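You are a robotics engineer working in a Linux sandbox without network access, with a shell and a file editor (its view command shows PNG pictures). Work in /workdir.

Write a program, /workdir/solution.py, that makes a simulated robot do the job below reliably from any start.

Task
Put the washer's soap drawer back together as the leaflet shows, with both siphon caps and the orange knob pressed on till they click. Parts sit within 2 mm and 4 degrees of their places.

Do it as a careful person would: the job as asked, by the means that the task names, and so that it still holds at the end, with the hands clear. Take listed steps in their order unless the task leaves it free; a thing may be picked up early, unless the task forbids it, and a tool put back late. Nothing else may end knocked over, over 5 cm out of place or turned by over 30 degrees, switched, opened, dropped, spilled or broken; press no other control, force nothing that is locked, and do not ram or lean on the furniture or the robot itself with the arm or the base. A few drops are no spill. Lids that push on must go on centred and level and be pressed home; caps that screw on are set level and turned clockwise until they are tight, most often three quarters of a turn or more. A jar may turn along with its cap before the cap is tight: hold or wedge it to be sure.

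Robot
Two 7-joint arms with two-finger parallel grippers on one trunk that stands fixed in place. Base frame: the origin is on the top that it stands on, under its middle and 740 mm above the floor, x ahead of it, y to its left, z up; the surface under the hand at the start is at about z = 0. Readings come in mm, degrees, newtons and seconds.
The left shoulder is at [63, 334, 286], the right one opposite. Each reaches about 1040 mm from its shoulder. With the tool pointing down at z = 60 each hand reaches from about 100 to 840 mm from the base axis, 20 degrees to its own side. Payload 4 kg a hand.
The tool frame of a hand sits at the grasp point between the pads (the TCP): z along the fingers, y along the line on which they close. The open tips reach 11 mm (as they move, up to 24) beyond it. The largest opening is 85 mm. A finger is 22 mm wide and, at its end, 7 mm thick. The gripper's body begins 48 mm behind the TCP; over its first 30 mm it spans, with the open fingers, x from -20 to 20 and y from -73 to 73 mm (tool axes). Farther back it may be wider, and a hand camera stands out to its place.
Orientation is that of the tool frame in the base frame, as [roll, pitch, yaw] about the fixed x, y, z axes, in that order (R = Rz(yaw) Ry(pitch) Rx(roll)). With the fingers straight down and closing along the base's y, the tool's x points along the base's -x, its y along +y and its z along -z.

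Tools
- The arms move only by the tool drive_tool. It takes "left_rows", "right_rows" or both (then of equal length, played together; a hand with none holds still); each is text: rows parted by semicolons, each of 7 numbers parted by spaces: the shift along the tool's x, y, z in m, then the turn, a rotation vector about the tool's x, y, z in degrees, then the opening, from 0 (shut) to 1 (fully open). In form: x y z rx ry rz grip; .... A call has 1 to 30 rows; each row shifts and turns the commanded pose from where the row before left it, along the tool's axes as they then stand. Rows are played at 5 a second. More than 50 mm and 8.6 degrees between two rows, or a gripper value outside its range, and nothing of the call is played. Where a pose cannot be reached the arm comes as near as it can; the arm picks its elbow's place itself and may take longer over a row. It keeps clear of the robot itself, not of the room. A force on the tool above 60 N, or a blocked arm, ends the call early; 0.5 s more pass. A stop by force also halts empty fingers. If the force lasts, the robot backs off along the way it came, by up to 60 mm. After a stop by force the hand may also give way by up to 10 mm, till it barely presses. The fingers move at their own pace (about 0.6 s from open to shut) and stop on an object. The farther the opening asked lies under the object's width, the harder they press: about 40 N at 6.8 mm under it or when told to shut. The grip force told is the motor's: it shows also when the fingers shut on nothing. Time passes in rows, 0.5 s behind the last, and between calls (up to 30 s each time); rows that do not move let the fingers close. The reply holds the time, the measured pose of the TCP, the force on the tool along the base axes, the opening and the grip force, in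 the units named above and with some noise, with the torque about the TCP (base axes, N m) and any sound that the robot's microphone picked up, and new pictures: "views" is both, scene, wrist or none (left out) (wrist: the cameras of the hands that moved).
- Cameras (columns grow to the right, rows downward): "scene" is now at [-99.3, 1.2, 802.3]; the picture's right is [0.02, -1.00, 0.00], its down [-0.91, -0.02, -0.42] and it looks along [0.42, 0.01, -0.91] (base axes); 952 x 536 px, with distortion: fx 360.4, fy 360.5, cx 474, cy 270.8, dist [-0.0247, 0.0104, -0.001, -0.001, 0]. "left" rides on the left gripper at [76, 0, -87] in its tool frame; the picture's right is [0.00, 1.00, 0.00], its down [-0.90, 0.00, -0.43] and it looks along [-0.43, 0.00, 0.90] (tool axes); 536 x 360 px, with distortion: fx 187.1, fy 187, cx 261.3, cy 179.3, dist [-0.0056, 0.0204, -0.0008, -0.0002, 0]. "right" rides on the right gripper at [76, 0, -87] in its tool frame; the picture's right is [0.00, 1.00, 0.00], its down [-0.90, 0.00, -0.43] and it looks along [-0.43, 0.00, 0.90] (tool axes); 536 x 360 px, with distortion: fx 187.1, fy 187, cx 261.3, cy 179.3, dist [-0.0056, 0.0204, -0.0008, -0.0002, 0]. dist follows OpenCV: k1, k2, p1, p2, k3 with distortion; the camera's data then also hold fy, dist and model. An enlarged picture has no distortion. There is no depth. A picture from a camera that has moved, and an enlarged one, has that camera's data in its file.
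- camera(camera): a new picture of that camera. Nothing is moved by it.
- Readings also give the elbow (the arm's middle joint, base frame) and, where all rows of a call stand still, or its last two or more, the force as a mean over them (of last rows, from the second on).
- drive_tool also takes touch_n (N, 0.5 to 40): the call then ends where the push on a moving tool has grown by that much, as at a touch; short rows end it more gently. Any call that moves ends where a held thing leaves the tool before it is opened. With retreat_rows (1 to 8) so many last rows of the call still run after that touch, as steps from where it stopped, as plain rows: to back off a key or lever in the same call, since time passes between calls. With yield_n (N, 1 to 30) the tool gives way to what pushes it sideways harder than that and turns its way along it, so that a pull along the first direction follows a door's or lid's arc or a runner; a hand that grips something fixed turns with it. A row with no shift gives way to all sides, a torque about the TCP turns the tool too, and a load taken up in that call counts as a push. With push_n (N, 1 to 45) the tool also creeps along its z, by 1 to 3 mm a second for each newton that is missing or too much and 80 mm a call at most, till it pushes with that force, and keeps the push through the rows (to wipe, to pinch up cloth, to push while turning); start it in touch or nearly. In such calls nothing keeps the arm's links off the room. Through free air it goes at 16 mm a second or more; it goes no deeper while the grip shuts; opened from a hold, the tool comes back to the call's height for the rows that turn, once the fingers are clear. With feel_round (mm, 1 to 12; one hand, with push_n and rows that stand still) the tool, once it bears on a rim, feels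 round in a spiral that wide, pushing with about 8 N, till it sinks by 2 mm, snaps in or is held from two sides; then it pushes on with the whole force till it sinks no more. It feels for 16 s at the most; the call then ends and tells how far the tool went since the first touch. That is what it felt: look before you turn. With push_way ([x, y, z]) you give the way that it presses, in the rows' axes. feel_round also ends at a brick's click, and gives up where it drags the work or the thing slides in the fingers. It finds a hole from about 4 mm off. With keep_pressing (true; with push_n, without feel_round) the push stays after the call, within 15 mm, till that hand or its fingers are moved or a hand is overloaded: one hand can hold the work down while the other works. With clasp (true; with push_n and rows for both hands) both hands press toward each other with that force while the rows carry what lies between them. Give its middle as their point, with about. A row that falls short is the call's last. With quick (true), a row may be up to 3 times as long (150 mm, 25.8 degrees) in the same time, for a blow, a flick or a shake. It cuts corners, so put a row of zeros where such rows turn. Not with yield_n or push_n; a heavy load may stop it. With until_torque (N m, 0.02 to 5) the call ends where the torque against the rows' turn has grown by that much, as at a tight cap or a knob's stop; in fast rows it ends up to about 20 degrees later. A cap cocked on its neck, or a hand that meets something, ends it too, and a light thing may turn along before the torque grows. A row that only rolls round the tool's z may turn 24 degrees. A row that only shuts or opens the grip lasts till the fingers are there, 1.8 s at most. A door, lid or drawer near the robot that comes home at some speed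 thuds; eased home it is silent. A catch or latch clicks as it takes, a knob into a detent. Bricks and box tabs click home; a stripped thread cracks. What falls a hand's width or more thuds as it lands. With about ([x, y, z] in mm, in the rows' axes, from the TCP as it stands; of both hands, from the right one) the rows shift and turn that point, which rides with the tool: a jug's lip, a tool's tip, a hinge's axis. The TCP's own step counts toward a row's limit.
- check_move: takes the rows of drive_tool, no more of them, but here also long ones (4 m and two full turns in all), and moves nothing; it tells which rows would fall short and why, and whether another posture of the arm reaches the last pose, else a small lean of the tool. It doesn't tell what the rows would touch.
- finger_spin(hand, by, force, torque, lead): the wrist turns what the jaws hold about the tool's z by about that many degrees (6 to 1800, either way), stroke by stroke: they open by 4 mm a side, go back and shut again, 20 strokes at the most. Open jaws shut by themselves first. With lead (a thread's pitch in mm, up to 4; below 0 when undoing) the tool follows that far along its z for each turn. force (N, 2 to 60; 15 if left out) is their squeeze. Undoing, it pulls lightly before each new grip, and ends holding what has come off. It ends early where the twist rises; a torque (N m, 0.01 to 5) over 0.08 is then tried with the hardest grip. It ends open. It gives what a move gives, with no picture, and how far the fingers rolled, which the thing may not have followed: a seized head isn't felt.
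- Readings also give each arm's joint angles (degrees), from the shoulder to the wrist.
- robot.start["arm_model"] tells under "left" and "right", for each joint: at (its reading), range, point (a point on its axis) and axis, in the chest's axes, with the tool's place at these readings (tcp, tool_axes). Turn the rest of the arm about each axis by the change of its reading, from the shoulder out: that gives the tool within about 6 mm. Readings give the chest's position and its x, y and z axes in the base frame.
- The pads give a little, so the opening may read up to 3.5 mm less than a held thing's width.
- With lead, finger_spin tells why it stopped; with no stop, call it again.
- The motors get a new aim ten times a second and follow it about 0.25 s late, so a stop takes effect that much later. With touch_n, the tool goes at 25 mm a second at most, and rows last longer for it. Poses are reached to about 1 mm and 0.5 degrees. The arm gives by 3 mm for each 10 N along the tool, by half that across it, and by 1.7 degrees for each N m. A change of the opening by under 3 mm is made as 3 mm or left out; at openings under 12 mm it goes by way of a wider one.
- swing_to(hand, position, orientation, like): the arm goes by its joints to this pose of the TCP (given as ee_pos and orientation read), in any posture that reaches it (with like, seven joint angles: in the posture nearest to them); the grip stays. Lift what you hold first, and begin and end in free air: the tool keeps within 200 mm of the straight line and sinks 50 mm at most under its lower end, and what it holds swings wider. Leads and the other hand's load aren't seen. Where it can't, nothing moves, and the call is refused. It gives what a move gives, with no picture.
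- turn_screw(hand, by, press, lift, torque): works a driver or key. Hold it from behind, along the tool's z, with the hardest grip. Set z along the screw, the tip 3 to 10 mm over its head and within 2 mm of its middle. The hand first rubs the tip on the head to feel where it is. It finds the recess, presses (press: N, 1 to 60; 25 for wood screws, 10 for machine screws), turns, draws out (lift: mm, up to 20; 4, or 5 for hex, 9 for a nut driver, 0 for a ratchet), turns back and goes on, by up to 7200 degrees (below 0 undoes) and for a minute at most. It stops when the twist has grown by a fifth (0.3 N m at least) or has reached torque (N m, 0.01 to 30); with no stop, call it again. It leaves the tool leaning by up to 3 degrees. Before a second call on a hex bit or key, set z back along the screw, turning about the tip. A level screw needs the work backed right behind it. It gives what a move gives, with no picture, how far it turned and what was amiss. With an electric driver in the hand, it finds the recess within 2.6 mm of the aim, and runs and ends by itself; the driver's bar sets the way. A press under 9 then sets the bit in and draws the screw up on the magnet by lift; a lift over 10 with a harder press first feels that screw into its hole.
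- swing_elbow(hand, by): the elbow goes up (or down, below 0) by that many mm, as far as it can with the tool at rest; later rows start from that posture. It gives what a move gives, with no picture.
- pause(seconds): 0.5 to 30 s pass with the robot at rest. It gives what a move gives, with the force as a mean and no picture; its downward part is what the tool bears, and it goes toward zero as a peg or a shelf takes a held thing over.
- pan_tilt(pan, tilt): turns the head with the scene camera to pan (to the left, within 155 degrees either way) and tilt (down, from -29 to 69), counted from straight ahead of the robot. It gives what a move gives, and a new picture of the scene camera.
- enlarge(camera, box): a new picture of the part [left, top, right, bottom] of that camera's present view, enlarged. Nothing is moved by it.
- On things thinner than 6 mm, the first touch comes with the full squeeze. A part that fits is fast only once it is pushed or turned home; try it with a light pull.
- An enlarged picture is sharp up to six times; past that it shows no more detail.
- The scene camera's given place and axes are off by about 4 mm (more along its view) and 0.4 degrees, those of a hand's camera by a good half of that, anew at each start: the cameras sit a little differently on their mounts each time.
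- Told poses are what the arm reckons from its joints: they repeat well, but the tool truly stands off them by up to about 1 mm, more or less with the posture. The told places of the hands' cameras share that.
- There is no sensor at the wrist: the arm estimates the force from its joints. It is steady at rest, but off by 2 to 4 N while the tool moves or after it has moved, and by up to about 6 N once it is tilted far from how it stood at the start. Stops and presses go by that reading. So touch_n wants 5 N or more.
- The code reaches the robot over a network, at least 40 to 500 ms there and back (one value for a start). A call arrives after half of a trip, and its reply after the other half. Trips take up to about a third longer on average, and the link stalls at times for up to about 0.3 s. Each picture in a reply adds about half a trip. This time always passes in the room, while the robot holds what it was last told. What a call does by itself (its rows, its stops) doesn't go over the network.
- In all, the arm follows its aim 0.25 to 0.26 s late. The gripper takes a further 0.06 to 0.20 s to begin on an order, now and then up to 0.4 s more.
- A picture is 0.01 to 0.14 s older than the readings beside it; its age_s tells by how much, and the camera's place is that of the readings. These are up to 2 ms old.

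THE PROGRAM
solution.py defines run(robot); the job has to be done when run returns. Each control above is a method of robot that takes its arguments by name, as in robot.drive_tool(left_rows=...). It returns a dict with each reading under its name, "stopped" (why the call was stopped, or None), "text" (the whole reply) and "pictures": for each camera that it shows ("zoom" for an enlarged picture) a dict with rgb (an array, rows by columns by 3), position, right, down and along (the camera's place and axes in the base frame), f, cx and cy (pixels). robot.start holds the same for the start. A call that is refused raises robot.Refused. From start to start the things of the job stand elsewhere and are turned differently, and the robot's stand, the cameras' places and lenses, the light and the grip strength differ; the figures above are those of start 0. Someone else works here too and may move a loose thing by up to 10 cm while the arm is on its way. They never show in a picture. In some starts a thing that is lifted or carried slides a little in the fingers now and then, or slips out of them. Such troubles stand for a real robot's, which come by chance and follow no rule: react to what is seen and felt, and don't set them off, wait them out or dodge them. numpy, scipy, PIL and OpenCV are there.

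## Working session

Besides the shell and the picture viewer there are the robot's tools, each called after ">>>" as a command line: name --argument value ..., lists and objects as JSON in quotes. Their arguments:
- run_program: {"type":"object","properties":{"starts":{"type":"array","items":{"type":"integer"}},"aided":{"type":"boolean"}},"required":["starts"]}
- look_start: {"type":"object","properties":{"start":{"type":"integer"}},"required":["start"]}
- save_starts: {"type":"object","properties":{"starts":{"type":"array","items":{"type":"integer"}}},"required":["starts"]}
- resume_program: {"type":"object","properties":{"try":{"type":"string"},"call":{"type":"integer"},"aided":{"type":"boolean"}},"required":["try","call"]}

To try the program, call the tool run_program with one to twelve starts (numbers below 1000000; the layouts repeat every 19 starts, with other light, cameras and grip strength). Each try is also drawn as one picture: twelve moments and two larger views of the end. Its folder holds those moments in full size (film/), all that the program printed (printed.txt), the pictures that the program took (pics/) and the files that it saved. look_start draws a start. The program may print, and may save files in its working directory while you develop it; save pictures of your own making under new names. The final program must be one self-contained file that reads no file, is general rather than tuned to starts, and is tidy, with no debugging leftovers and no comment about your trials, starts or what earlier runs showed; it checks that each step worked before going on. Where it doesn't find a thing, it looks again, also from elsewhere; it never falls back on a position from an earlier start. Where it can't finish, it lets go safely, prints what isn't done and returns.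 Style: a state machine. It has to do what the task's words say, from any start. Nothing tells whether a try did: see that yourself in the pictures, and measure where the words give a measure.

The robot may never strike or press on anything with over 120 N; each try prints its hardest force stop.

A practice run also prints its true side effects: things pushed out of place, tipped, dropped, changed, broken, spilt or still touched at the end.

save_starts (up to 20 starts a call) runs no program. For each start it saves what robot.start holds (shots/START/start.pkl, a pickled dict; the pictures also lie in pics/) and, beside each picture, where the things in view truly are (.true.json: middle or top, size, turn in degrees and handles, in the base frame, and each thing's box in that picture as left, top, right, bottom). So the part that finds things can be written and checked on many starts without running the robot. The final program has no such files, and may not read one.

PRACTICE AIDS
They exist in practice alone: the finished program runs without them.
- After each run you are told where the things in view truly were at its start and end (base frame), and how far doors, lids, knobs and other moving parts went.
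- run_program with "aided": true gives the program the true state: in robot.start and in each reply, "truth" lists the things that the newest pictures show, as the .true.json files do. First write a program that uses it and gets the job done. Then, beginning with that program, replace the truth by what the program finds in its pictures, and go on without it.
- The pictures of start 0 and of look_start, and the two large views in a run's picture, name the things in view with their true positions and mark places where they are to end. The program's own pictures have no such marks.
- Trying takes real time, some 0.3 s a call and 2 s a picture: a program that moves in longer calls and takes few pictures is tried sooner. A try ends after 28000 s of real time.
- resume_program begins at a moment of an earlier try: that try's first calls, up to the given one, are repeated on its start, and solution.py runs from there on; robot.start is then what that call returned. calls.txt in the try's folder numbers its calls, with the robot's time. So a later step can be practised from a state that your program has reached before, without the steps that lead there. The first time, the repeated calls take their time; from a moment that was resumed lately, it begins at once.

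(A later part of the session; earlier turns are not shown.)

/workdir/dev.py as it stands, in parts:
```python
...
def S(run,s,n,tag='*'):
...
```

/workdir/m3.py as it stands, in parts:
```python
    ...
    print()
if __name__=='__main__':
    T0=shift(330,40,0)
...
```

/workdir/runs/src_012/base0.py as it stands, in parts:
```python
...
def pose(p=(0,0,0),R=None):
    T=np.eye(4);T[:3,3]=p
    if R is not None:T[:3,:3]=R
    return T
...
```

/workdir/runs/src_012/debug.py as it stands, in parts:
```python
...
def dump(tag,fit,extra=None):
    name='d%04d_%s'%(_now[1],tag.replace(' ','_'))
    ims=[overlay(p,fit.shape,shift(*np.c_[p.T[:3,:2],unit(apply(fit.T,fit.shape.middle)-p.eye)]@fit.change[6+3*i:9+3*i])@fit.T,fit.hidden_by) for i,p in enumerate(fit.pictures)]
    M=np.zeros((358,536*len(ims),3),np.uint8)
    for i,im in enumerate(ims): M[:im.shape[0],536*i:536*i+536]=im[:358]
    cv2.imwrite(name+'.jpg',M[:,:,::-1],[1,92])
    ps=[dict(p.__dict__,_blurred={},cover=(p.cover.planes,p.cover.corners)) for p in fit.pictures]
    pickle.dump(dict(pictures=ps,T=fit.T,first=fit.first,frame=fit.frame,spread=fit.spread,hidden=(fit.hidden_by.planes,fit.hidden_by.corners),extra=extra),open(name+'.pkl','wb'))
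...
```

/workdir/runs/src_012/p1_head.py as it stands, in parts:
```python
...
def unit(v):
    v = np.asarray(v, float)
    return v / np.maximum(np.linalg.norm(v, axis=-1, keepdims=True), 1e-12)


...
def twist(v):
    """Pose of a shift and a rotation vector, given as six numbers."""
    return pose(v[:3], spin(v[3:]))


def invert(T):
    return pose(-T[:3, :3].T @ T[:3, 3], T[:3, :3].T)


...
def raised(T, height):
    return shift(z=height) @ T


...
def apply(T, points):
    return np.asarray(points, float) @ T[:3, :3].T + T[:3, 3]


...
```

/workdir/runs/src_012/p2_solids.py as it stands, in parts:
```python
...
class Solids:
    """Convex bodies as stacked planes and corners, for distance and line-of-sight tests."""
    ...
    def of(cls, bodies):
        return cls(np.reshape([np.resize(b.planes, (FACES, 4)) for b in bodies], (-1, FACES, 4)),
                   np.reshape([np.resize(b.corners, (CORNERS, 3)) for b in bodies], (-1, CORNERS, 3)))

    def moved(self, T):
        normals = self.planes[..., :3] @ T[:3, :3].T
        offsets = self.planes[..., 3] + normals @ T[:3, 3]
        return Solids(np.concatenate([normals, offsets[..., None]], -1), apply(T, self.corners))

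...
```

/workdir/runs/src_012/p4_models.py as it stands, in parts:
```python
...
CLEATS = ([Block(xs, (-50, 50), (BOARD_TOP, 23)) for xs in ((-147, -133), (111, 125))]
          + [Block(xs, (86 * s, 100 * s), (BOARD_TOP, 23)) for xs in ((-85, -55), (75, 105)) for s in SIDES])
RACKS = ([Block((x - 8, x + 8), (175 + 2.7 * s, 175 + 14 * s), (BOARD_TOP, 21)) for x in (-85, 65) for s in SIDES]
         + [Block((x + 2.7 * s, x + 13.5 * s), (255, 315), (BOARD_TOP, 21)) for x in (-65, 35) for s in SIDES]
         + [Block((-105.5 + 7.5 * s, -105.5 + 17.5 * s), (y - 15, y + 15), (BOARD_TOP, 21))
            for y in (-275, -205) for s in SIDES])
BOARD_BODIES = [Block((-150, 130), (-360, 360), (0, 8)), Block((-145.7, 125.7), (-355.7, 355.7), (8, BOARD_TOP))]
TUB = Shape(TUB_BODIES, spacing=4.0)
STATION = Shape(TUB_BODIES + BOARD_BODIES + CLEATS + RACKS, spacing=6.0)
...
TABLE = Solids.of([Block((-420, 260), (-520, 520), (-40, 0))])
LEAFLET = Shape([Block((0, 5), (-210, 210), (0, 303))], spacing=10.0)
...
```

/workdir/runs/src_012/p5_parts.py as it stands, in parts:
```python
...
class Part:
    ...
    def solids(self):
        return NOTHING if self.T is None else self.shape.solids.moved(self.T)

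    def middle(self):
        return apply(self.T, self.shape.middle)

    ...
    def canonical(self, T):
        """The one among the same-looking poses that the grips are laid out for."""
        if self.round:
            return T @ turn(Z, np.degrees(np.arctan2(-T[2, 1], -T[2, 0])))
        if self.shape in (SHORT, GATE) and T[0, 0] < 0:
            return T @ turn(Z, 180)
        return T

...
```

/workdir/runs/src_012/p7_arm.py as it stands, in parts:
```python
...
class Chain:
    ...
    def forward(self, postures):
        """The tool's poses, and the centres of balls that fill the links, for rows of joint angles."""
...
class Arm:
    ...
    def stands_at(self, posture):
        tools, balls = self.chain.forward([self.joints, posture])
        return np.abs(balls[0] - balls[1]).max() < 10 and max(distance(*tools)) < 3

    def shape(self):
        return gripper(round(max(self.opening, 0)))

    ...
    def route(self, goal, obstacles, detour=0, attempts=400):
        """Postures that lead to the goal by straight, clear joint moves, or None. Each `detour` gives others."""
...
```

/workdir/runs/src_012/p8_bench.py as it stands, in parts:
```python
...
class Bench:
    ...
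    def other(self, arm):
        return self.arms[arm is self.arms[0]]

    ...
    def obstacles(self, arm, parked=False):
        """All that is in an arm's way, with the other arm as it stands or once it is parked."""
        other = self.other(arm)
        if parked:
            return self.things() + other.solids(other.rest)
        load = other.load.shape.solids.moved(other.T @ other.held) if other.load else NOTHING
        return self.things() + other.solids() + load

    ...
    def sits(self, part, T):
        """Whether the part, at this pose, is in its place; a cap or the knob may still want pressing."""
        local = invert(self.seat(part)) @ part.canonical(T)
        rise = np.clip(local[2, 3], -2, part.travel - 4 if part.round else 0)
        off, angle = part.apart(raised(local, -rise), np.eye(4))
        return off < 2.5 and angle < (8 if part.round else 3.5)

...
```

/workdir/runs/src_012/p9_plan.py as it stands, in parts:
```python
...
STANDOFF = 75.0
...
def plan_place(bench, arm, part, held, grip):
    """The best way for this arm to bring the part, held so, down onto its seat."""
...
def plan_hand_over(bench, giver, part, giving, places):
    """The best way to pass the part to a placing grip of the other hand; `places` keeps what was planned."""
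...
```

```bash
cd /workdir && cat src/p3_vision.py src/p6_search.py
```

```text
# ----------------------------------------------------------------- pictures

MOUNT_SPREAD = np.array([2, 2, 3.5, 0.2, 0.2, 0.2])
VIEW_SPREAD = np.array([0.5, 0.5, 0.5, 0.15, 0.15, 0.1])


class Picture:
    """A camera picture. `mount` corrects the camera's told pose; `cover` hides things in it."""

    def __init__(self, data, mount=None, cover=NOTHING, camera=None):
        self.camera, self.rgb = camera, data["rgb"]
        self.height, self.width = self.rgb.shape[:2]
        axes = np.stack([data["right"], data["down"], data["along"]], 1)
        self.told = pose(data["position"], Rotation.from_matrix(axes).as_matrix())
        self.focal = np.array([data["f"], data.get("fy", data["f"])], float)
        self.centre = np.array([data["cx"], data["cy"]], float) - 0.5
        self.lens = np.array(data.get("dist", np.zeros(5)), float)
        self.cover = cover
        self._blurred = {}
        self.remount(np.eye(4) if mount is None else mount)

    def remount(self, mount):
        self.T = self.told @ mount
        self.eye = self.T[:3, 3]

    def project(self, points, T=None):
        T = self.T if T is None else T
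        local = (np.asarray(points, float) - T[:3, 3]) @ T[:3, :3]
        xy = local[..., :2] / np.maximum(local[..., 2:], 1.0)
        if self.lens.any():
            k1, k2, p1, p2, k3 = self.lens
            x, y = xy[..., 0], xy[..., 1]
            r2 = np.minimum(x * x + y * y, 4.0)
            gain = 1 + r2 * (k1 + r2 * (k2 + r2 * k3))
            xy = np.stack([x * gain + 2 * p1 * x * y + p2 * (r2 + 2 * x * x),
                           y * gain + p1 * (r2 + 2 * y * y) + 2 * p2 * x * y], -1)
        return self.centre + self.focal * xy

    def on_level(self, pixels, z):
        """Where the rays of these pixels meet the level plane at height z."""
        xy = (np.asarray(pixels, float).reshape(-1, 2) - self.centre) / self.focal
        if self.lens.any():
            xy = cv2.undistortPoints(xy[:, None], np.eye(3), self.lens)[:, 0]
        rays = np.c_[xy, np.ones(len(xy))] @ self.T[:3, :3].T
        return self.eye + rays * ((z - self.eye[2]) / np.minimum(rays[:, 2:], -1e-3))

    def scale(self, point):
        """Pixels to a millimetre at this point."""
        return self.focal[0] / max((point - self.eye) @ self.T[:3, 2], 1.0)

    def holds(self, pixels, border=0.0):
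        return np.all((pixels >= border) & (pixels <= np.array([self.width, self.height]) - 1 - border), -1)

    def blurred(self, sigma):
        if sigma not in self._blurred:
            self._blurred[sigma] = cv2.GaussianBlur(self.rgb.astype(np.float32), (0, 0), sigma)
        return self._blurred[sigma]


def sample(image, pixels):
    """Interpolated values of an image at a two-dimensional array of pixels."""
    pixels = pixels.astype(np.float32)
    return cv2.remap(image, pixels[..., 0], pixels[..., 1], cv2.INTER_LINEAR, borderMode=cv2.BORDER_REPLICATE)


# ------------------------------------------------------------- edge fitting

class EdgeScan:
    """Contrast in one picture along short lines across the edges of a posed shape."""

    STEPS = np.arange(-20, 21)

    def __init__(self, picture, shape, T, reach, hidden_by):
        local, tangents = shape.outline(apply(invert(T), picture.eye))
        points = apply(T, local)
        pixels = picture.project(points)
        self.scale = picture.scale(apply(T, shape.middle))
        along = picture.project(points + 0.1 * tangents @ T[:3, :3].T) - pixels
        keep = picture.holds(pixels, 4) & (np.linalg.norm(along, axis=1) > 0.02 * self.scale)
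        keep[keep] = ~(hidden_by.hide(points[keep], picture.eye) | picture.cover.hide(points[keep], picture.eye, 1.0))
        self.picture, self.local, self.points, self.pixels = picture, local[keep], points[keep], pixels[keep]
        along = unit(along[keep])
        self.across = along[:, ::-1] * (1, -1)
        self.step = max(0.35, reach * self.scale / self.STEPS[-1])
        self.contrast = np.zeros((len(along), len(self.STEPS)), np.float32)
        if len(along):
            image = picture.blurred(round(max(0.7, self.step), 1))
            offsets = self.step * np.arange(self.STEPS[0] - 1, self.STEPS[-1] + 2)
            lines = self.pixels[:, None] + offsets[:, None] * self.across[:, None]
            values = sum(sample(image, lines + side * along[:, None]) for side in (-1.5, 0, 1.5)) / 3
            slope = np.linalg.norm(values[:, 2:] - values[:, :-2], axis=2) / (2 * self.step)
            self.contrast = slope * max(1.0, self.step)

    def peaks(self):
        """Offsets (pixels) of the contrast's peaks along each line, and their strengths from 0 to 1."""
        left, mid, right = self.contrast[:, :-2], self.contrast[:, 1:-1], self.contrast[:, 2:]
        nearby = ndimage.maximum_filter1d(self.contrast, 2 * int(3 / self.step) + 1, axis=1)[:, 1:-1]
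        is_peak = (mid >= left) & (mid > right) & (mid > 3.0) & (mid > 0.3 * nearby)
        fine = 0.5 * (left - right) / np.minimum(left - 2 * mid + right, -1e-6)
        offsets = (self.STEPS[1:-1] + np.where(is_peak, fine, 0)) * self.step
        return offsets, np.where(is_peak, mid / (mid + 12.0), 0)

    def motion(self, frame):
        """Pixels that each edge point moves across its edge for each mm or degree about `frame`."""
        arm = self.points - frame[:3, 3]
        moves = [np.tile(axis, (len(arm), 1)) for axis in frame[:3, :3].T]
        moves += [np.radians(np.cross(axis, arm)) for axis in frame[:3, :3].T]
        return np.stack([np.sum((self.picture.project(self.points + 0.1 * m) - self.pixels) * self.across, 1) * 10
                         for m in moves], 1)


class Fit:
    """Fits the pose of a shape to the edges in one or more pictures.

    `spread` tells how far the first guess may be off, along and about the axes
    of `frame` (the base's axes through the shape's middle, if none is given),
    and `drift` how far each camera may stand off its told place. The apparent
    size of a small shape is not trusted to tell its distance.

    Afterwards `T` is the pose, `support` the share of its edges that show, and
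    `evidence` the length of the edges that show less that of those that don't.
    """

    def __init__(self, shape, T, pictures, spread, reach, hidden_by=NOTHING, frame=None, drift=0.0):
        self.shape, self.pictures, self.hidden_by = shape, pictures, hidden_by
        self.first, self.T = T, T
        self.frame = pose(apply(T, shape.middle)) if frame is None else frame
        sizing = drift + 120 / np.max(shape.high - shape.low)
        self.spread = np.maximum(np.r_[spread, np.tile((drift, drift, sizing), len(pictures))], 1e-4)
        self.change = np.zeros(len(self.spread))
        self.support, self.evidence, self.count = 0.0, 0.0, 0
        while reach > 1.6:
            self._search(reach)
            reach /= 2.5
        for tolerance in (2.5, 1.2, 0.7):
            self._settle(tolerance)

    def _scans(self, reach):
        """The scans of all pictures, and how their edge points move with each unknown."""
        scans, rates = [], []
        for i, picture in enumerate(self.pictures):
            own, line = slice(6 + 3 * i, 9 + 3 * i), unit(apply(self.T, self.shape.middle) - picture.eye)
            moves = np.c_[picture.T[:3, :2], line]
            T = shift(*moves @ self.change[own]) @ self.T
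            scan = EdgeScan(picture, self.shape, T, reach, self.hidden_by)
            if len(scan.points):
                scans.append(scan)
                rates.append(np.zeros((len(scan.points), len(self.spread))))
                rates[-1][:, :6] = scan.motion(self.frame)
                rates[-1][:, own] = rates[-1][:, :3] @ self.frame[:3, :3].T @ moves
        return scans, rates

    def _move(self, step):
        self.change = self.change + step
        self.T = self.frame @ twist(self.change[:6]) @ invert(self.frame) @ self.first

    def _leverage(self, rates):
        """Each point's share in fixing the pose, so that short edges have a say beside long ones."""
        normal = rates.T @ rates + np.diag(30 * self.spread ** -2.0)
        shares = np.sum(rates * np.linalg.solve(normal, rates.T).T, 1) + 1e-9
        shares = np.minimum(shares, 6 * shares.mean())
        return shares / shares.sum()

    def _search(self, reach):
        """Coarse stage: a random search for the pose whose edges meet the most contrast."""
        scans, rates = self._scans(reach)
        if not scans:
            return
        rates = np.vstack([rate / scan.step for rate, scan in zip(rates, scans)])
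        gains = np.vstack([s.peaks()[1] for s in scans])
        random = np.random.default_rng(0)
        chosen = random.choice(len(rates), 400, p=self._leverage(rates))
        rates, gains = rates[chosen], gains[chosen]
        rows, middle = np.arange(len(rates)), gains.shape[1] // 2
        width = np.minimum(self.spread, 0.5 * middle / np.maximum(np.sqrt(np.mean(rates ** 2, 0)), 1e-6))
        groups = [slice(0, 6)] + [slice(i, i + 2) for i in range(6, len(width), 3) if self.spread[i] > 0.3]
        best = np.zeros((1, len(width)))
        for stage, blur in enumerate((3.0, 2.5, 2.0, 1.5, 1.5, 1.0)):
            bell = np.exp(-0.5 * (np.arange(-9, 10) / blur) ** 2)
            padded = np.pad(gains, ((0, 0), (9, 9)))
            field = np.max([w * padded[:, i:i + gains.shape[1]] for i, w in enumerate(bell)], 0)
            field[:, [0, -1]] = 0
            for group in groups:
                count, shrink = (700, 0.55 ** stage) if group.start == 0 else (150, 0.8 ** stage)
                trials = best[random.integers(len(best), size=count)]
                trials[:, group] += random.normal(size=trials[:, group].shape) * width[group] * shrink
                trials = np.vstack([best, trials])
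                columns = np.clip(np.rint(trials @ rates.T).astype(int) + middle, 0, 2 * middle)
                scores = field[rows, columns].mean(1) - 0.004 * np.sum(((self.change + trials) / self.spread) ** 2, 1)
                best = trials[np.argsort(-scores)[:20]]
        self._move(best[0])

    def _settle(self, tolerance):
        """Fine stage: least squares on the nearest clear edge of each point."""
        scans, rates = self._scans(1.0)
        if not scans:
            return
        rates = np.vstack(rates)
        offsets, gains = (np.vstack(a) for a in zip(*[s.peaks() for s in scans]))
        slack = np.concatenate([np.full(len(s.points), max(1.0, 0.25 * s.scale)) for s in scans])
        rows, step = np.arange(len(rates)), np.zeros(len(self.spread))
        for _ in range(4):
            misses = (offsets - (rates @ step)[:, None]) / (tolerance * slack[:, None])
            weights = gains / (1 + misses ** 2) ** 2
            chosen = weights.argmax(1)
            found, weight = offsets[rows, chosen], weights[rows, chosen] / slack ** 2
            normal = (rates.T * weight) @ rates + np.diag(self.spread ** -2.0)
            step = np.linalg.solve(normal, rates.T @ (weight * found) - self.change / self.spread ** 2)
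        self._move(step)
        misses = (offsets - (rates @ step)[:, None]) / slack[:, None]
        self.support = float(np.minimum(2 * (gains * (np.abs(misses) < 1.2)).max(1), 1) @ self._leverage(rates))
        self.evidence = float(self.shape.spacing * np.sum((gains * np.exp(-0.5 * misses ** 2)).max(1) - 0.25))
        self.count = len(rates)


def calibrate(shape, T, pictures):
    """Finds how each camera sits on its mount, from pictures of a thing that stands level.

    Returns the cameras' mount corrections by name, and the thing's pose.
    """
    names = sorted({p.camera for p in pictures})
    spread = np.concatenate([(10, 10, 0.3, 0.03, 0.03, 2)] + [MOUNT_SPREAD * (2 if n == "scene" else 1) for n in names])

    def unpack(state):
        return {n: twist(v) for n, v in zip(names, state[6:].reshape(-1, 6))}, T @ twist(state[:6])

    def misses(state):
        mounts, placed = unpack(state)
        errors = [invert(placed) @ p.told @ mounts[p.camera] @ local for p, local in seen]
        return np.concatenate([np.r_[E[:3, 3], spin_vector(E[:3, :3])] / VIEW_SPREAD for E in errors] + [state / spread])

    state = np.zeros(len(spread))
    for reach, slack in ((12, (6, 6, 6, 0.7, 0.7, 1.0)), (3, (1.5, 1.5, 1.5, 0.3, 0.3, 0.3))):
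        fits = [Fit(shape, unpack(state)[1], [p], slack, reach) for p in pictures]
        seen = [(p, invert(p.T) @ fit.T) for p, fit in zip(pictures, fits) if fit.support > 0.45]
        state = least_squares(misses, state, loss="soft_l1", f_scale=2).x
        for picture in pictures:
            picture.remount(unpack(state)[0][picture.camera])
    return unpack(state)


# ---------------------------------------------------------- finding things

def ramp(value, start, end):
    return np.clip((value - start) / (end - start), 0, 1)


def colour_map(picture, colour, white):
    """How much each pixel looks like a colour, from 0 to 1; `white` is the tub's colour."""
    rgb = picture.blurred(0.7) / np.float32(white)
    hue, saturation, value = cv2.split(cv2.cvtColor(rgb, cv2.COLOR_RGB2HSV))
    bands = {"blue": (195, 235, 0.3), "yellow": (45, 66, 0.42), "orange": (10, 38, 0.58),
             "green": (90, 146, 0.36), "mat": (135, 195, 0.13)}
    if colour in bands:
        low, high, least = bands[colour]
        return (ramp(np.minimum(hue - low, high - hue), -3, 3) * ramp(saturation, least - 0.04, least + 0.04)
                * ramp(value, 0.06, 0.14))
    red, green, blue = cv2.split(rgb / np.maximum(value, 0.01)[..., None])
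    warmest = np.clip(0.10 + 0.4 * (1 - value), 0.10, 0.24) if colour == "white" else 0.12
    return (ramp(red - blue, warmest + 0.03, warmest - 0.03) * ramp(green - red, 0.2, 0.12)
            * ramp(saturation, 0.34, 0.26) * ramp(value, 0.14, 0.24))


def paint(picture, solids, size=None, gain=1.0, origin=0.0):
    """The pixels that these solids cover, in the picture or in a scaled cut of it."""
    mask = np.zeros(size or (picture.height, picture.width), np.uint8)
    ahead = (solids.corners - picture.eye) @ picture.T[:3, 2] > 20
    for pixels, seen in zip((picture.project(solids.corners) - origin) * gain, ahead):
        if seen.sum() > 2:
            cv2.fillConvexPoly(mask, cv2.convexHull(np.rint(pixels[seen] * 8).astype(np.int32)), 1, shift=3)
    return mask


def grown(mask, pixels):
    return cv2.dilate(mask, cv2.getStructuringElement(cv2.MORPH_ELLIPSE, (2 * pixels + 1,) * 2))


def find_board(picture):
    """The tub's rough pose from the board's green mat, or None."""
    step = 4.0
    x, y = np.meshgrid(np.arange(0, 760, step), np.arange(-640, 640, step), indexing="ij")
    pixels = picture.project(np.stack([x, y, np.full_like(x, BOARD_TOP)], -1))
    white = np.percentile(picture.rgb.reshape(-1, 3), 97, axis=0)
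    mat = (sample(colour_map(picture, "mat", white), pixels) > 0.5) & picture.holds(pixels)
    labels, count = ndimage.label(ndimage.binary_opening(mat, iterations=2))
    sizes = np.bincount(labels.ravel(), minlength=3)[1:]
    patches = np.isin(labels, 1 + np.flatnonzero(sizes * step ** 2 > 4000))
    if not patches.any():
        return None
    centre, sides, angle = cv2.minAreaRect(np.c_[x[patches], y[patches]].astype(np.float32))
    if abs(max(sides) - 711) > 50 or abs(min(sides) - 271) > 50:
        return None
    yaw = (angle + (90 if sides[0] > sides[1] else 0) + 90) % 180 - 90
    return shift(*centre) @ turn(Z, yaw) @ shift(10)


class Search:
    """Looks for the outline of a part among the patches of its colour in one picture.

    `unsure` marks pixels that tell nothing, and `settle` sets a pose down on
    whatever lies under it.
    """

    def __init__(self, picture, part, likeness, unsure, settle):
        self.picture, self.part, self.settle = picture, part, settle
        self.field = np.where(unsure, 0, 2 * likeness - 1).astype(np.float32)
        self.length = float(np.linalg.norm(part.shape.high - part.shape.low))

    def guesses(self):
        """The poses that match best, best first."""
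        matches = [match for pixel, box in self._patches() for match in self._match(pixel, box)]
        return self.part.distinct([T for score, T in sorted(matches, key=lambda m: -m[0]) if score > 0.25])[:6]

    def _patches(self):
        mask = cv2.morphologyEx((self.field > 0).astype(np.uint8), cv2.MORPH_OPEN, np.ones((2, 2), np.uint8))
        _, _, stats, centres = cv2.connectedComponentsWithStats(mask)
        sides = np.sort(self.part.shape.high - self.part.shape.low)
        for index in 1 + np.argsort(-stats[1:, 4])[:5]:
            scale = self.picture.scale(self.picture.on_level(centres[index], 20)[0])
            if stats[index, 4] > 0.2 * sides[0] * sides[2] * scale ** 2:
                yield centres[index], stats[index, :4]

    def _placed(self, turned, pixel):
        """The part, turned so, with its middle on this pixel's ray."""
        middle, height = apply(turned, self.part.shape.middle), 20
        for _ in range(2):
            T = self.settle(self.part.shape, shift(*(self.picture.on_level(pixel, height)[0] - middle)) @ turned)
            height = apply(T, self.part.shape.middle)[2]
        return T

    def _template(self, T, gain):
        """Weights that favour the colour inside the outline and none just outside it."""
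        solids = self.part.shape.solids.moved(T)
        pixels = self.picture.project(solids.corners.reshape(-1, 3))
        origin = pixels.min(0) - 4 / gain
        width, height = np.minimum((pixels.max(0) - origin) * gain + 5, 300).astype(int)
        inside = paint(self.picture, solids, (height, width), gain, origin)
        ring = grown(inside, 3) - inside
        return (0.5 * inside / max(inside.sum(), 1) - 0.5 * ring / max(ring.sum(), 1)).astype(np.float32), origin

    def _cut(self, origin, size, gain):
        blurred = cv2.GaussianBlur(self.field, (0, 0), max(0.4 / gain, 0.3))
        return cv2.warpAffine(blurred, np.c_[np.eye(2), -origin] * gain, tuple(int(s) for s in size))

    def _gain(self, point):
        """The scale at which the part is about 90 pixels long, or 45 if it is small."""
        return (45 if self.part.round else 90) / (self.length * self.picture.scale(point))

    def _match(self, pixel, box):
        gain = self._gain(self.picture.on_level(pixel, 20)[0])
        origin = box[:2] - 70 / gain
        cut = self._cut(origin, box[2:] * gain + 140, gain)
        for rest in self.part.rests:
            upright_round = self.part.round and rest[2, 2] > 0.9
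            for yaw in (0,) if upright_round else np.arange(0, 180, 15) if self.part.round else np.arange(0, 360, 7.5):
                turned = turn(Z, yaw) @ rest
                template, corner = self._template(self._placed(turned, pixel), gain)
                if np.all(np.array(template.shape) <= cut.shape):
                    _, score, _, at = cv2.minMaxLoc(cv2.matchTemplate(cut, template, cv2.TM_CCORR))
                    yield score, self._placed(turned, pixel + origin + np.array(at) / gain - corner)

    def agreement(self, T):
        """How well the part's outline at this pose agrees with its colour, up to 1."""
        gain = 1.5 * self._gain(apply(T, self.part.shape.middle))
        template, origin = self._template(T, gain)
        return float(np.sum(template * self._cut(origin, template.shape[::-1], gain)))


class Clues:
    """What one picture tells of a part in an unknown pose: its colour, and edges that nothing else explains.

    `known` lists the other things as (shape, pose), and `solids` is all that may hide the part.
    """

    BINS = 8

    def __init__(self, picture, field, known, solids, spot):
        self.picture, scale = picture, picture.scale(spot)
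        self.field = cv2.blur(grown(field, max(1, round(scale))), (int(3 * scale) + 1,) * 2)
        rows, columns = np.mgrid[1:picture.height + 3:3, 1:picture.width + 3:3]
        ground = picture.on_level(np.c_[columns.ravel(), rows.ravel()], 0)
        self.heights = (solids.blocked(ground, picture.eye) * picture.eye[2]).reshape(rows.shape)

        explained = np.zeros(field.shape, np.uint8)
        for shape, T in known:
            points, tangents = shape.outline(apply(invert(T), picture.eye))
            shown = ~solids.hide(apply(T, points), picture.eye, -0.6)
            ends = [picture.project(apply(T, points + s * 0.5 * shape.spacing * tangents)[shown]) for s in SIDES]
            cv2.polylines(explained, np.rint(np.stack(ends, 1).clip(-1e4, 1e4)).astype(np.int32), False, 1, int(2.5 * scale) + 1)
        slopes = np.stack([cv2.Sobel(picture.blurred(1.0), cv2.CV_32F, *order) for order in ((1, 0), (0, 1))])
        dx, dy = np.take_along_axis(slopes, np.hypot(*slopes).argmax(2)[None, ..., None], 3)[..., 0]
        edges = (cv2.Canny(dx.astype(np.int16), dy.astype(np.int16), 14, 28, L2gradient=True) > 0) & (explained == 0)
        bearing = np.arctan2(dx, -dy) * self.BINS / np.pi
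        others = [~edges | (np.abs((bearing - i + self.BINS / 2) % self.BINS - self.BINS / 2) > 1) for i in range(self.BINS)]
        self.distances = np.stack([cv2.distanceTransform(o.astype(np.uint8), cv2.DIST_L2, 3) for o in others]) / scale

    def rate(self, points, tangents, faces, reach):
        """A score for each row of edge points: for colour under them, and for an edge within `reach`."""
        picture = self.picture
        pixels = picture.project(points)
        along = picture.project(points + tangents) - pixels
        inside = picture.holds(pixels)
        u, v = np.moveaxis(np.rint(pixels * inside[..., None]).astype(int), -1, 0)
        shown = inside & (points[..., 2] > self.heights[v // 3, u // 3] - 3)
        facing = np.max([np.einsum("...i,...i", face, picture.eye - points) for face in faces], 0) > 0
        bins = np.rint(np.arctan2(along[..., 1], along[..., 0]) * self.BINS / np.pi).astype(int) % self.BINS
        edge = 1 / (1 + (self.distances[bins, v, u] / reach) ** 2) - 0.3
        return np.mean(shown * (self.field[v, u] + 2 * facing * edge), -1)


def hunt(part, clues, spot, seeds):
    """Poses of a part that may lie anyhow near a spot, the likeliest first.

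    Many random poses compete, and each is improved by trying turns about its own edge points.
    """
    shape, random = part.shape, np.random.default_rng(len(seeds) + int(spot[0]))
    chosen = slice(None, None, len(shape.points) // 70)
    local = np.stack([a[chosen] for a in (shape.points, shape.tangents, shape.faces_a, shape.faces_b)])
    levers = np.sqrt(np.sum(part.size ** 2) - part.size ** 2) / 3

    def rate(R, t, reach):
        points, tangents, *faces = (local[:, None] @ R.swapaxes(1, 2)).astype(np.float32)
        return sum(c.rate(points + t[:, None], tangents, faces, reach) for c in clues)

    R = Rotation.random(24000, random_state=random).as_matrix()
    t = spot + random.normal(size=(len(R), 3)) * random.uniform(0.2, 1, (len(R), 1)) * (20 + part.size.max() / 6) - R @ shape.middle
    kept = np.argsort(-np.concatenate([rate(R[i:i + 3000], t[i:i + 3000], 7) for i in range(0, len(R), 3000)]))[:640]
    R, t = np.vstack([R[kept], *[T[None, :3, :3] for T in seeds]]), np.vstack([t[kept], *[T[:3, 3] for T in seeds]])
    for reach, survivors in ((6, 320), (4.5, 160), (3.5, 80), (2.5, 60), (1.8, 40), (1.2, 40)):
        for _ in range(8):
            count = len(R)
            sizes = reach * np.exp(random.uniform(-2, 1, (count, 8, 1))) * (np.arange(8) > 0)[:, None]
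            turns = random.normal(size=(count, 8, 3)) * (random.random((count, 8, 3)) < 0.6) * sizes / levers
            shifts = random.normal(size=(count, 8, 3)) * (random.random((count, 8, 3)) < 0.4) * sizes
            pivots = random.choice(local[0], (count, 8))[..., None]
            tried_R = R[:, None] @ Rotation.from_rotvec(turns.reshape(-1, 3)).as_matrix().reshape(count, 8, 3, 3)
            tried_t = t[:, None] + (R[:, None] @ (pivots + shifts[..., None]) - tried_R @ pivots)[..., 0]
            scores = rate(tried_R.reshape(-1, 3, 3), tried_t.reshape(-1, 3), reach).reshape(count, 8)
            R, t = (a[np.arange(count), scores.argmax(1)] for a in (tried_R, tried_t))
        order = np.argsort(-scores.max(1))
        axes = R[..., 2] if part.round else np.c_[R[..., 0], R[..., 2]]
        kinds = np.rint(np.c_[(t + R @ shape.middle) / 12, 2.5 * axes])[order]
        kept = order[np.sort(np.unique(kinds, axis=0, return_index=True)[1])[:survivors]]
        R, t = R[kept], t[kept]
    return part.distinct([pose(*both) for both in zip(t, R)])
```

```bash
cd /workdir && cat ed.py src/p1_head.py && python3 -c "import mujoco" ; python3 -c "import pybullet"; grep -h -B12 -A12 "slipped" runs/012_start{8,9,18}/log.txt | grep -E "SETBACK|measure|hunt|pick|at \{" | cut -c1-210
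```

```text
def sub(p,a,b,n=1):
    p='/workdir/src/'+p;s=open(p).read()
    assert s.count(a)>=1,(p,a[:60])
    assert n==0 or s.count(a)==n,(p,a[:60],s.count(a))
    open(p,'w').write(s.replace(a,b))
def between(p,a,b,new):
    p='/workdir/src/'+p;s=open(p).read()
    i=s.index(a);j=s.index(b,i) if b else len(s)
    open(p,'w').write(s[:i]+new+s[j:])
"""Put the washer's soap drawer together, step by step as its leaflet shows.

Each part goes through the same states: find it with the head camera, measure
it from close by, pick it up, pass it to the other hand if it lay on its side,
line it up over its place by camera, lower it by feel, let go and check it.

Lengths are in mm, angles in degrees, forces in N. A pose is a 4 x 4 matrix, in
the robot's base frame unless said otherwise.
"""
import collections
import functools
import itertools

import cv2
import numpy as np
from scipy import ndimage
from scipy.optimize import least_squares
from scipy.spatial.transform import Rotation


# ---------------------------------------------------------------- geometry

X, Y, Z = np.eye(3)


def unit(v):
    v = np.asarray(v, float)
    return v / np.maximum(np.linalg.norm(v, axis=-1, keepdims=True), 1e-12)


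def spin(vector):
    """Rotation matrix of a rotation vector."""
    return cv2.Rodrigues(np.radians(np.asarray(vector, float)))[0]


def spin_vector(R):
    return Rotation.from_matrix(R).as_rotvec(degrees=True)


def pose(place=(0, 0, 0), R=None):
    T = np.eye(4)
    T[:3, 3] = place
    if R is not None:
        T[:3, :3] = R
    return T


def shift(x=0.0, y=0.0, z=0.0):
    return pose((x, y, z))


def turn(axis, degrees):
    return pose(R=spin(axis * degrees))


def twist(v):
    """Pose of a shift and a rotation vector, given as six numbers."""
    return pose(v[:3], spin(v[3:]))


def invert(T):
    return pose(-T[:3, :3].T @ T[:3, 3], T[:3, :3].T)


def about(point, T):
    """The move T, made about this point instead of the origin."""
    return shift(*point) @ T @ shift(*-np.asarray(point, float))


def raised(T, height):
    return shift(z=height) @ T


def backed(T, length):
    """A tool pose, drawn back along its fingers."""
    return T @ shift(z=-length)


def apply(T, points):
    return np.asarray(points, float) @ T[:3, :3].T + T[:3, 3]


def angle_between(a, b):
    return float(np.degrees(np.arccos(np.clip(unit(a) @ unit(b), -1, 1))))


def yaw_of(T):
    return float(np.degrees(np.arctan2(T[1, 0], T[0, 0])))


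def roll_pitch_yaw(T):
    M = turn(Z, -yaw_of(T)) @ T
    return [float(np.degrees(np.arctan2(-M[1, 2], M[1, 1]))), float(np.degrees(np.arctan2(-M[2, 0], M[0, 0]))), yaw_of(T)]


def blend(A, B, share):
    """The pose that lies `share` of the straight way from A to B."""
    R = A[:3, :3] @ spin(share * spin_vector(A[:3, :3].T @ B[:3, :3]))
    return pose(A[:3, 3] + share * (B[:3, 3] - A[:3, 3]), R)


def distance(A, B):
    """How far two poses lie apart, in mm and in degrees."""
    return (float(np.linalg.norm(A[:3, 3] - B[:3, 3])),
            float(np.linalg.norm(spin_vector(A[:3, :3].T @ B[:3, :3]))))


DOWN = turn(X, 180)
 403.3 #216    at {'long d': ([320, 165, 34], [320.0, 165.0, 34.0])}
 422.0 #224    measure long divider sup 0.93 [1895, 984] mid [319.75 165.12  35.  ] rot [0.08 0.02 0.14] drift [-0.2  0.1 -1.5 -0.5 -0.3 -0.5 -0.5 -0.4 -1.2 -0.4 -0.4  0.  -0.4 -0.4 -0.1]
 422.0 #224    pick right cost 4.8 grip [  0.   0.  48. 180.  -0.   0.] 4 True slant 0 cpu 1
 445.9 #234 !! SETBACK it slipped out of the fingers
 449.6 #236    at {'long d': ([333, 89, 37], [334.0, 89.0, 34.0])}
 467.8 #244    measure long divider sup 0.91 [1610, 995, 586, 974] mid [333.97  89.36  34.34] rot [18.11  0.12  0.42] drift [-0.2  0.2 -2.  -0.9 -0.  -0.2 -0.8 -0.1 -1.  -0.6 -0.4  0.4 -0.6 -0.4 -0.1]
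 467.8 #244    pick left cost 16.6 grip [ 30.    28.58  34.    90.73 -90.73  52.38] 11 False slant 42 cpu 1
 538.9 #279    at {'green ': ([265, 376, 45], [265.0, 375.0, 41.0])}
 560.7 #287    measure green gate sup 0.90 [376] mid [265.13 375.54  42.67] rot [   0.18    0.11 -179.9 ] drift [-0.4  0.8 -3.3 -0.8  1.   0.7 -0.4 -0.4  0.1]
 560.7 #287    pick right cost 6.7 grip [   0.     -6.21   62.03 -119.27 -119.27  -15.7 ] 4 True slant 15 cpu 1
 585.4 #299 !! SETBACK it slipped out of the fingers
 590.7 #302    at {'green ': ([262, 373, 45], [264.0, 373.0, 41.0])}
 611.1 #310    measure green gate sup 0.90 [363, 96] mid [263.48 373.91  43.04] rot [ 0.02 -1.93  0.1 ] drift [-0.1  0.7 -2.9  0.   0.7  0.1 -0.2 -0.5 -0.2]
 611.1 #310    pick right cost 6.7 grip [   0.     -6.21   62.03 -119.27 -119.27  -15.7 ] 4 True slant 15 cpu 1
 445.6 #245    at {'long d': ([271, 265, 35], [270.0, 265.0, 34.0])}
 461.0 #252    measure long divider sup 0.87 [1625, 835] mid [270.54 264.03  35.51] rot [-0.05 -0.14 -0.18] drift [-0.6  0.3 -1.4 -0.1 -0.4  0.1 -0.1 -0.3 -0.4  0.3 -0.1  0.4  0.1 -0.1 -0.1]
 461.0 #252    pick right cost 5.1 grip [  0.   0.  48. 180.  -0.   0.] 4 True slant 0 cpu 1
 484.8 #264 !! SETBACK it slipped out of the fingers
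 492.4 #268    at {'long d': ([271, 264, 35], [270.0, 264.0, 35.0])}
 508.4 #275    measure long divider sup 0.87 [1658, 866, 245, 854] mid [270.13 262.67  35.63] rot [ 3.02 -0.15 -0.2 ] drift [-0.6  0.3 -1.4 -0.1 -0.5 -0.  -0.2 -0.4 -0.6  0.1 -0.1  0.1 -0.  -0.1 -0.4]
 508.4 #275    pick right cost 5.1 grip [  0.   0.  48. 180.  -0.   0.] 4 True slant 3 cpu 1Traceback (most recent call last):
  File "<string>", line 1, in <module>
    import pybullet
ModuleNotFoundError: No module named 'pybullet'
```

```bash
cd /workdir && python3 -c "import mujoco; print(mujoco.__version__)"; nproc; free -g | head -2; du -sh runs; df -h /workdir | tail -1
```

```text
3.10.0
2
               total        used        free      shared  buff/cache   available
Mem:               3           0           3           0           0           3
4.9G	runs
/dev/vda        252G  6.4G   75G   8% /
```

```bash
cd /workdir && cat > toy.py <<'E'
from dev import *
import mujoco
def geoms(solids,name,assets,extra=''):
    out=[]
    for i,c in enumerate(solids.corners):
        c=np.unique(c.round(3),axis=0);lo,hi=c.min(0),c.max(0)
        if len(c)==8 and np.all(np.minimum(abs(c-lo),abs(c-hi))<1e-2):
            out.append('<geom type="box" pos="%f %f %f" size="%f %f %f" %s/>'%(*((lo+hi)/2000),*((hi-lo)/2000),extra))
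        else:
            assets.append('<mesh name="%s%d" vertex="%s"/>'%(name,i,' '.join('%f'%v for v in (c/1000).ravel())))
            out.append('<geom type="mesh" mesh="%s%d" %s/>'%(name,i,extra))
    return ''.join(out)
def part_geoms(p,name,assets):
    if p.round:
        r,h=p.shape.high[0]/1000,p.shape.high[2]/1000
        return '<geom type="cylinder" pos="0 0 %f" size="%f %f" condim="6" friction="0.6 0.005 0.0004"/>'%(h/2,r,h/2)
    return geoms(p.shape.solids,name,assets)
def pq(T):
    q=Rotation.from_matrix(T[:3,:3]).as_quat();return 'pos="%f %f %f" quat="%f %f %f %f"'%(*(T[:3,3]/1000),q[3],*q[:3])
def world(b,p,more=''):
    assets=[];body='<body %s>%s</body>'%(pq(b.tub),geoms(TABLE+STATION.solids,'s',assets))
    body+='<body %s>%s</body>'%(pq(b.leaflet),geoms(LEAFLET.solids,'l',assets))
    for i,o in enumerate(b.parts):
        if o is not p and o.T is not None: body+='<body %s>%s</body>'%(pq(o.T),part_geoms(o,'o%d_'%i,assets))
    body='<body name="p"><freejoint/>%s</body>'%part_geoms(p,'p',assets)+body+more
    m=mujoco.MjModel.from_xml_string('<mujoco><option timestep="0.001" cone="elliptic" integrator="implicitfast"/><default><geom friction="0.6" solref="0.004 1"/></default><asset>%s</asset><worldbody>%s</worldbody></mujoco>'%(''.join(assets),body))
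    return m,mujoco.MjData(m)
def put(d,T):
    q=Rotation.from_matrix(T[:3,:3]).as_quat();d.qpos[:7]=[*(T[:3,3]/1000),q[3],*q[:3]];d.qvel[:]=0
def get(d): return pose(d.qpos[:3]*1000,Rotation.from_quat([*d.qpos[4:7],d.qpos[3]]).as_matrix())
def drop(m,d,T,v,w):
    mujoco.mj_resetData(m,d);put(d,T);d.qvel[:3]=v/1000;d.qvel[3:6]=w
    for k in range(30):
        mujoco.mj_step(m,d,100)
        if k>3 and abs(d.qvel[:3]).max()<2e-3 and abs(d.qvel[3:6]).max()<.1 or d.qpos[2]<-.1: break
    return get(d)
def path(j,b,state):
    """part poses along the coming move"""
    a,p=j.arm,j.part
    if state=='carry':
        pl=plan_place(b,a,p,a.held,j.grip);goal=pl and pl.posture
    else:
        pl=plan_hand_over(b,a,p,j.grip,{});goal=pl and pl.giving
    if not pl: return []
    r=a.route(goal,b.obstacles(a,parked=True))
    if not r: return []
    Ts=[raised(a.T,-h)@a.held for h in np.arange(85,0,-5)] if a.T[2,3]<p.T[2,3]+200 and b.other(a).stands_at(b.other(a).rest) else []
    q=a.joints
    for g in r:
        Ts+=list(a.chain.forward(np.linspace(q,g,int(abs(g-q).max()/2)+2))[0]@a.held);q=g
    if state=='carry': Ts+=[raised(pl.T,p.travel+h) for h in np.arange(STANDOFF,5,-5)]
    return Ts
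if __name__=='__main__':
    import sys,re
    rng=np.random.default_rng(0);out=[]
    for f in sorted(glob.glob('runs/012_start*/s*_carry.pkl')+glob.glob('runs/012_start*/s*_hand_over.pkl')):
        s,n,tag=re.match(r'runs/012_start(\d+)/s(\d+)_(.*).pkl',f).groups();s,n=int(s),int(n)
        j,b=S(12,s,n,tag);Ts=path(j,b,tag)
        if not Ts: continue
        p=j.part;m,d=world(b,p)
        for i in rng.choice(len(Ts)-1,12):
            v=unit(Ts[i+1][:3,3]-Ts[i][:3,3])*rng.uniform(20,200)
            T=drop(m,d,Ts[i]@twist(rng.normal(size=6)*(1,1,1,2,2,2)),v,rng.normal(size=3)*1.0)
            out.append(dict(s=s,n=n,tag=tag,part=p.name,T=T,share=i/len(Ts),rel=apply(invert(b.tub)@T,p.shape.middle),at=apply(invert(b.tub)@Ts[i],p.shape.middle)))
    pickle.dump(out,open('drops.pkl','wb'));print(len(out))
E
time python3 toy.py && python3 - <<'E'
import pickle,numpy as np,collections
o=pickle.load(open('/workdir/drops.pkl','rb'))
c=collections.defaultdict(collections.Counter)
for d in o:
    x,y,z=d['rel'];k='off' if z<-20 else 'tub' if abs(x)<115 and abs(y)<85 else 'board' if abs(x+10)<140 and abs(y)<360 else 'table'
    c[d['part']][k]+=1
for p in c: print(p,dict(c[p]),'height',np.percentile([d['at'][2] for d in o if d['part']==p],[10,50,90]).round())
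E
```

```text
1560
yellow siphon cap {'board': 137, 'tub': 96, 'table': 55} height [ 80. 127. 223.]
blue siphon cap {'board': 158, 'tub': 108, 'table': 34} height [ 79. 124. 171.]
orange knob {'board': 89, 'table': 35, 'tub': 67, 'off': 1} height [ 62. 121. 146.]
long divider {'board': 125, 'tub': 79} height [ 77. 139. 164.]
green gate {'tub': 46, 'board': 98} height [ 81. 146. 169.]
short divider {'board': 78, 'tub': 66} height [ 78. 136. 164.]
softener cover {'tub': 57, 'board': 87} height [ 49. 117. 149.]
drawer front {'board': 73, 'table': 69, 'tub': 2} height [ 79. 150. 177.]
real	0m49.630s
user	0m49.227s
sys	0m0.206s
```

```bash
cd /workdir && cat > m23.py <<'E'
from dev import *
import sys,collections
o=pickle.load(open('drops.pkl','rb'))
def scene(d):
    j,b=S(12,d['s'],d['n'],d['tag']);p=j.part
    for a in b.arms: a.load=None;a.joints=a.rest;a.T=a.chain.forward(a.rest)[0][0];a.opening=20
    p.T=p.canonical(d['T']);p.tumbled=True
    return j,b,p
def where(d):
    x,y,z=d['rel'];return 'off' if z<-20 else 'tub' if abs(x)<115 and abs(y)<85 else 'out'
if __name__=='__main__':
    k=int(sys.argv[1]);res={}
    for i in range(k,len(o),int(sys.argv[2])):
        d=o[i]
        if where(d)=='off': continue
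        j,b,p=scene(d);t=time.time()
        r='seat' if b.sits(p,p.T) else 'ok' if eval(sys.argv[3]) else 'none'
        res[i]=(r,time.time()-t)
    pickle.dump(res,open('res%d.pkl'%k,'wb'))
E
cat > m24.py <<'E'
from m23 import *
res={**pickle.load(open('res0.pkl','rb')),**pickle.load(open('res1.pkl','rb'))}
c=collections.defaultdict(collections.Counter)
for i,(r,t) in res.items(): c[o[i]['part'],where(o[i])][r]+=1
for k in c: print(k,dict(c[k]))
print(collections.Counter(r for r,t in res.values()),'time',np.percentile([t for r,t in res.values()],[50,90,100]))
E
time (python3 m23.py 0 4 'plain_picks(b,p)' & python3 m23.py 1 4 'plain_picks(b,p)'; wait); python3 m24.py
```

```text
('yellow siphon cap', 'out') {'none': 14, 'ok': 78}
('yellow siphon cap', 'tub') {'ok': 44, 'none': 8}
('blue siphon cap', 'out') {'ok': 88, 'none': 5}
('blue siphon cap', 'tub') {'ok': 52, 'none': 5}
('orange knob', 'out') {'ok': 56, 'none': 6}
('orange knob', 'tub') {'none': 18, 'ok': 15}
('long divider', 'out') {'ok': 59}
('green gate', 'tub') {'ok': 12, 'seat': 6, 'none': 2}
('green gate', 'out') {'ok': 40, 'none': 12}
('short divider', 'out') {'ok': 30, 'none': 12}
('short divider', 'tub') {'ok': 17, 'seat': 10, 'none': 3}
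('softener cover', 'tub') {'ok': 21, 'seat': 8}
('softener cover', 'out') {'ok': 43}
('drawer front', 'out') {'ok': 64, 'none': 6, 'seat': 1}
('long divider', 'tub') {'ok': 39, 'seat': 4}
('drawer front', 'tub') {'ok': 1}
Counter({'ok': 659, 'none': 91, 'seat': 29}) time [0.54 1.55 2.8 ]
real	5m0.263s
user	9m55.275s
sys	0m0.338s
```

```bash
cd /workdir && cat > draw.py <<'E'
from m23 import *
COL={'yellow':(235,210,40),'blue':(50,110,220),'orange':(250,130,20),'grey':(130,130,140),'green':(50,170,70),'white':(255,190,220)}
def render(b,p,size=190,half=75,extra=None,sight=(0.35,0.2,-1)):
    c=p.middle();f=unit(sight);r=unit(np.cross(f,Z)) ;dn=np.cross(f,r)
    half=max(half,p.size.max()*.62)
    u,v=np.meshgrid(*[np.linspace(-half,half,size)]*2);O=c-400*f+u.reshape(-1,1)*r+v.reshape(-1,1)*dn
    depth=np.full(len(O),1e9);im=np.zeros((len(O),3))
    items=[(TABLE.moved(b.tub),(220,190,140)),(Solids.of(BOARD_BODIES).moved(b.tub),(60,100,90)),(Solids.of(CLEATS+RACKS).moved(b.tub),(170,120,70)),(TUB.solids.moved(b.tub),(235,235,235)),(LEAFLET.solids.moved(b.leaflet),(255,255,255))]+[(q.solids(),COL[q.colour] if q is p else np.array(COL[q.colour])*.55+60) for q in b.parts]+(extra or [])
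    for S_,col in items:
        for pl,lo,hi in zip(S_.planes,S_.low,S_.high):
            if np.linalg.norm(np.cross(np.clip(c,lo,hi)-c,f))>half*2.2: continue
            rate=pl[:,:3]@f;t=(pl[:,3]-O@pl[:,:3].T)/np.where(rate==0,1e-9,rate)
            e=np.where(rate<0,t,-1e9);k=e.argmax(1);e=e.max(1);l=np.where(rate>=0,t,1e9).min(1)
            m=(l>e)&(e<depth);depth[m]=e[m];im[m]=np.outer(.55+.45*np.clip(pl[k[m],:3]@unit((-.3,.5,1)),0,1),col)
    return im.reshape(size,size,3).astype(np.uint8)
def sheet(ims,name='v/a.png',n=8):
    s=ims[0].shape[0];M=np.zeros((-(-len(ims)//n)*s,n*s,3),np.uint8)
    for i,im in enumerate(ims): M[i//n*s:i//n*s+s,i%n*s:i%n*s+s]=im
    cv2.imwrite(name,M[:,:,::-1])
if __name__=='__main__':
    res={**pickle.load(open('res0.pkl','rb')),**pickle.load(open('res1.pkl','rb'))};ims=[]
    ids=sorted([i for i in res if res[i][0] in sys.argv[1].split(',')],key=lambda i:(o[i]['part'],where(o[i])))
    for i in ids[::max(1,-(-len(ids)//48))]:
        j,b,p=scene(o[i]);im=render(b,p);cv2.putText(im,'%d %s'%(i,res[i][0]),(2,12),0,.45,(255,0,0));ims.append(im)
    sheet(ims)
E
time python3 draw.py none
```

```text
real	0m19.367s
user	0m17.850s
sys	0m1.343s
```

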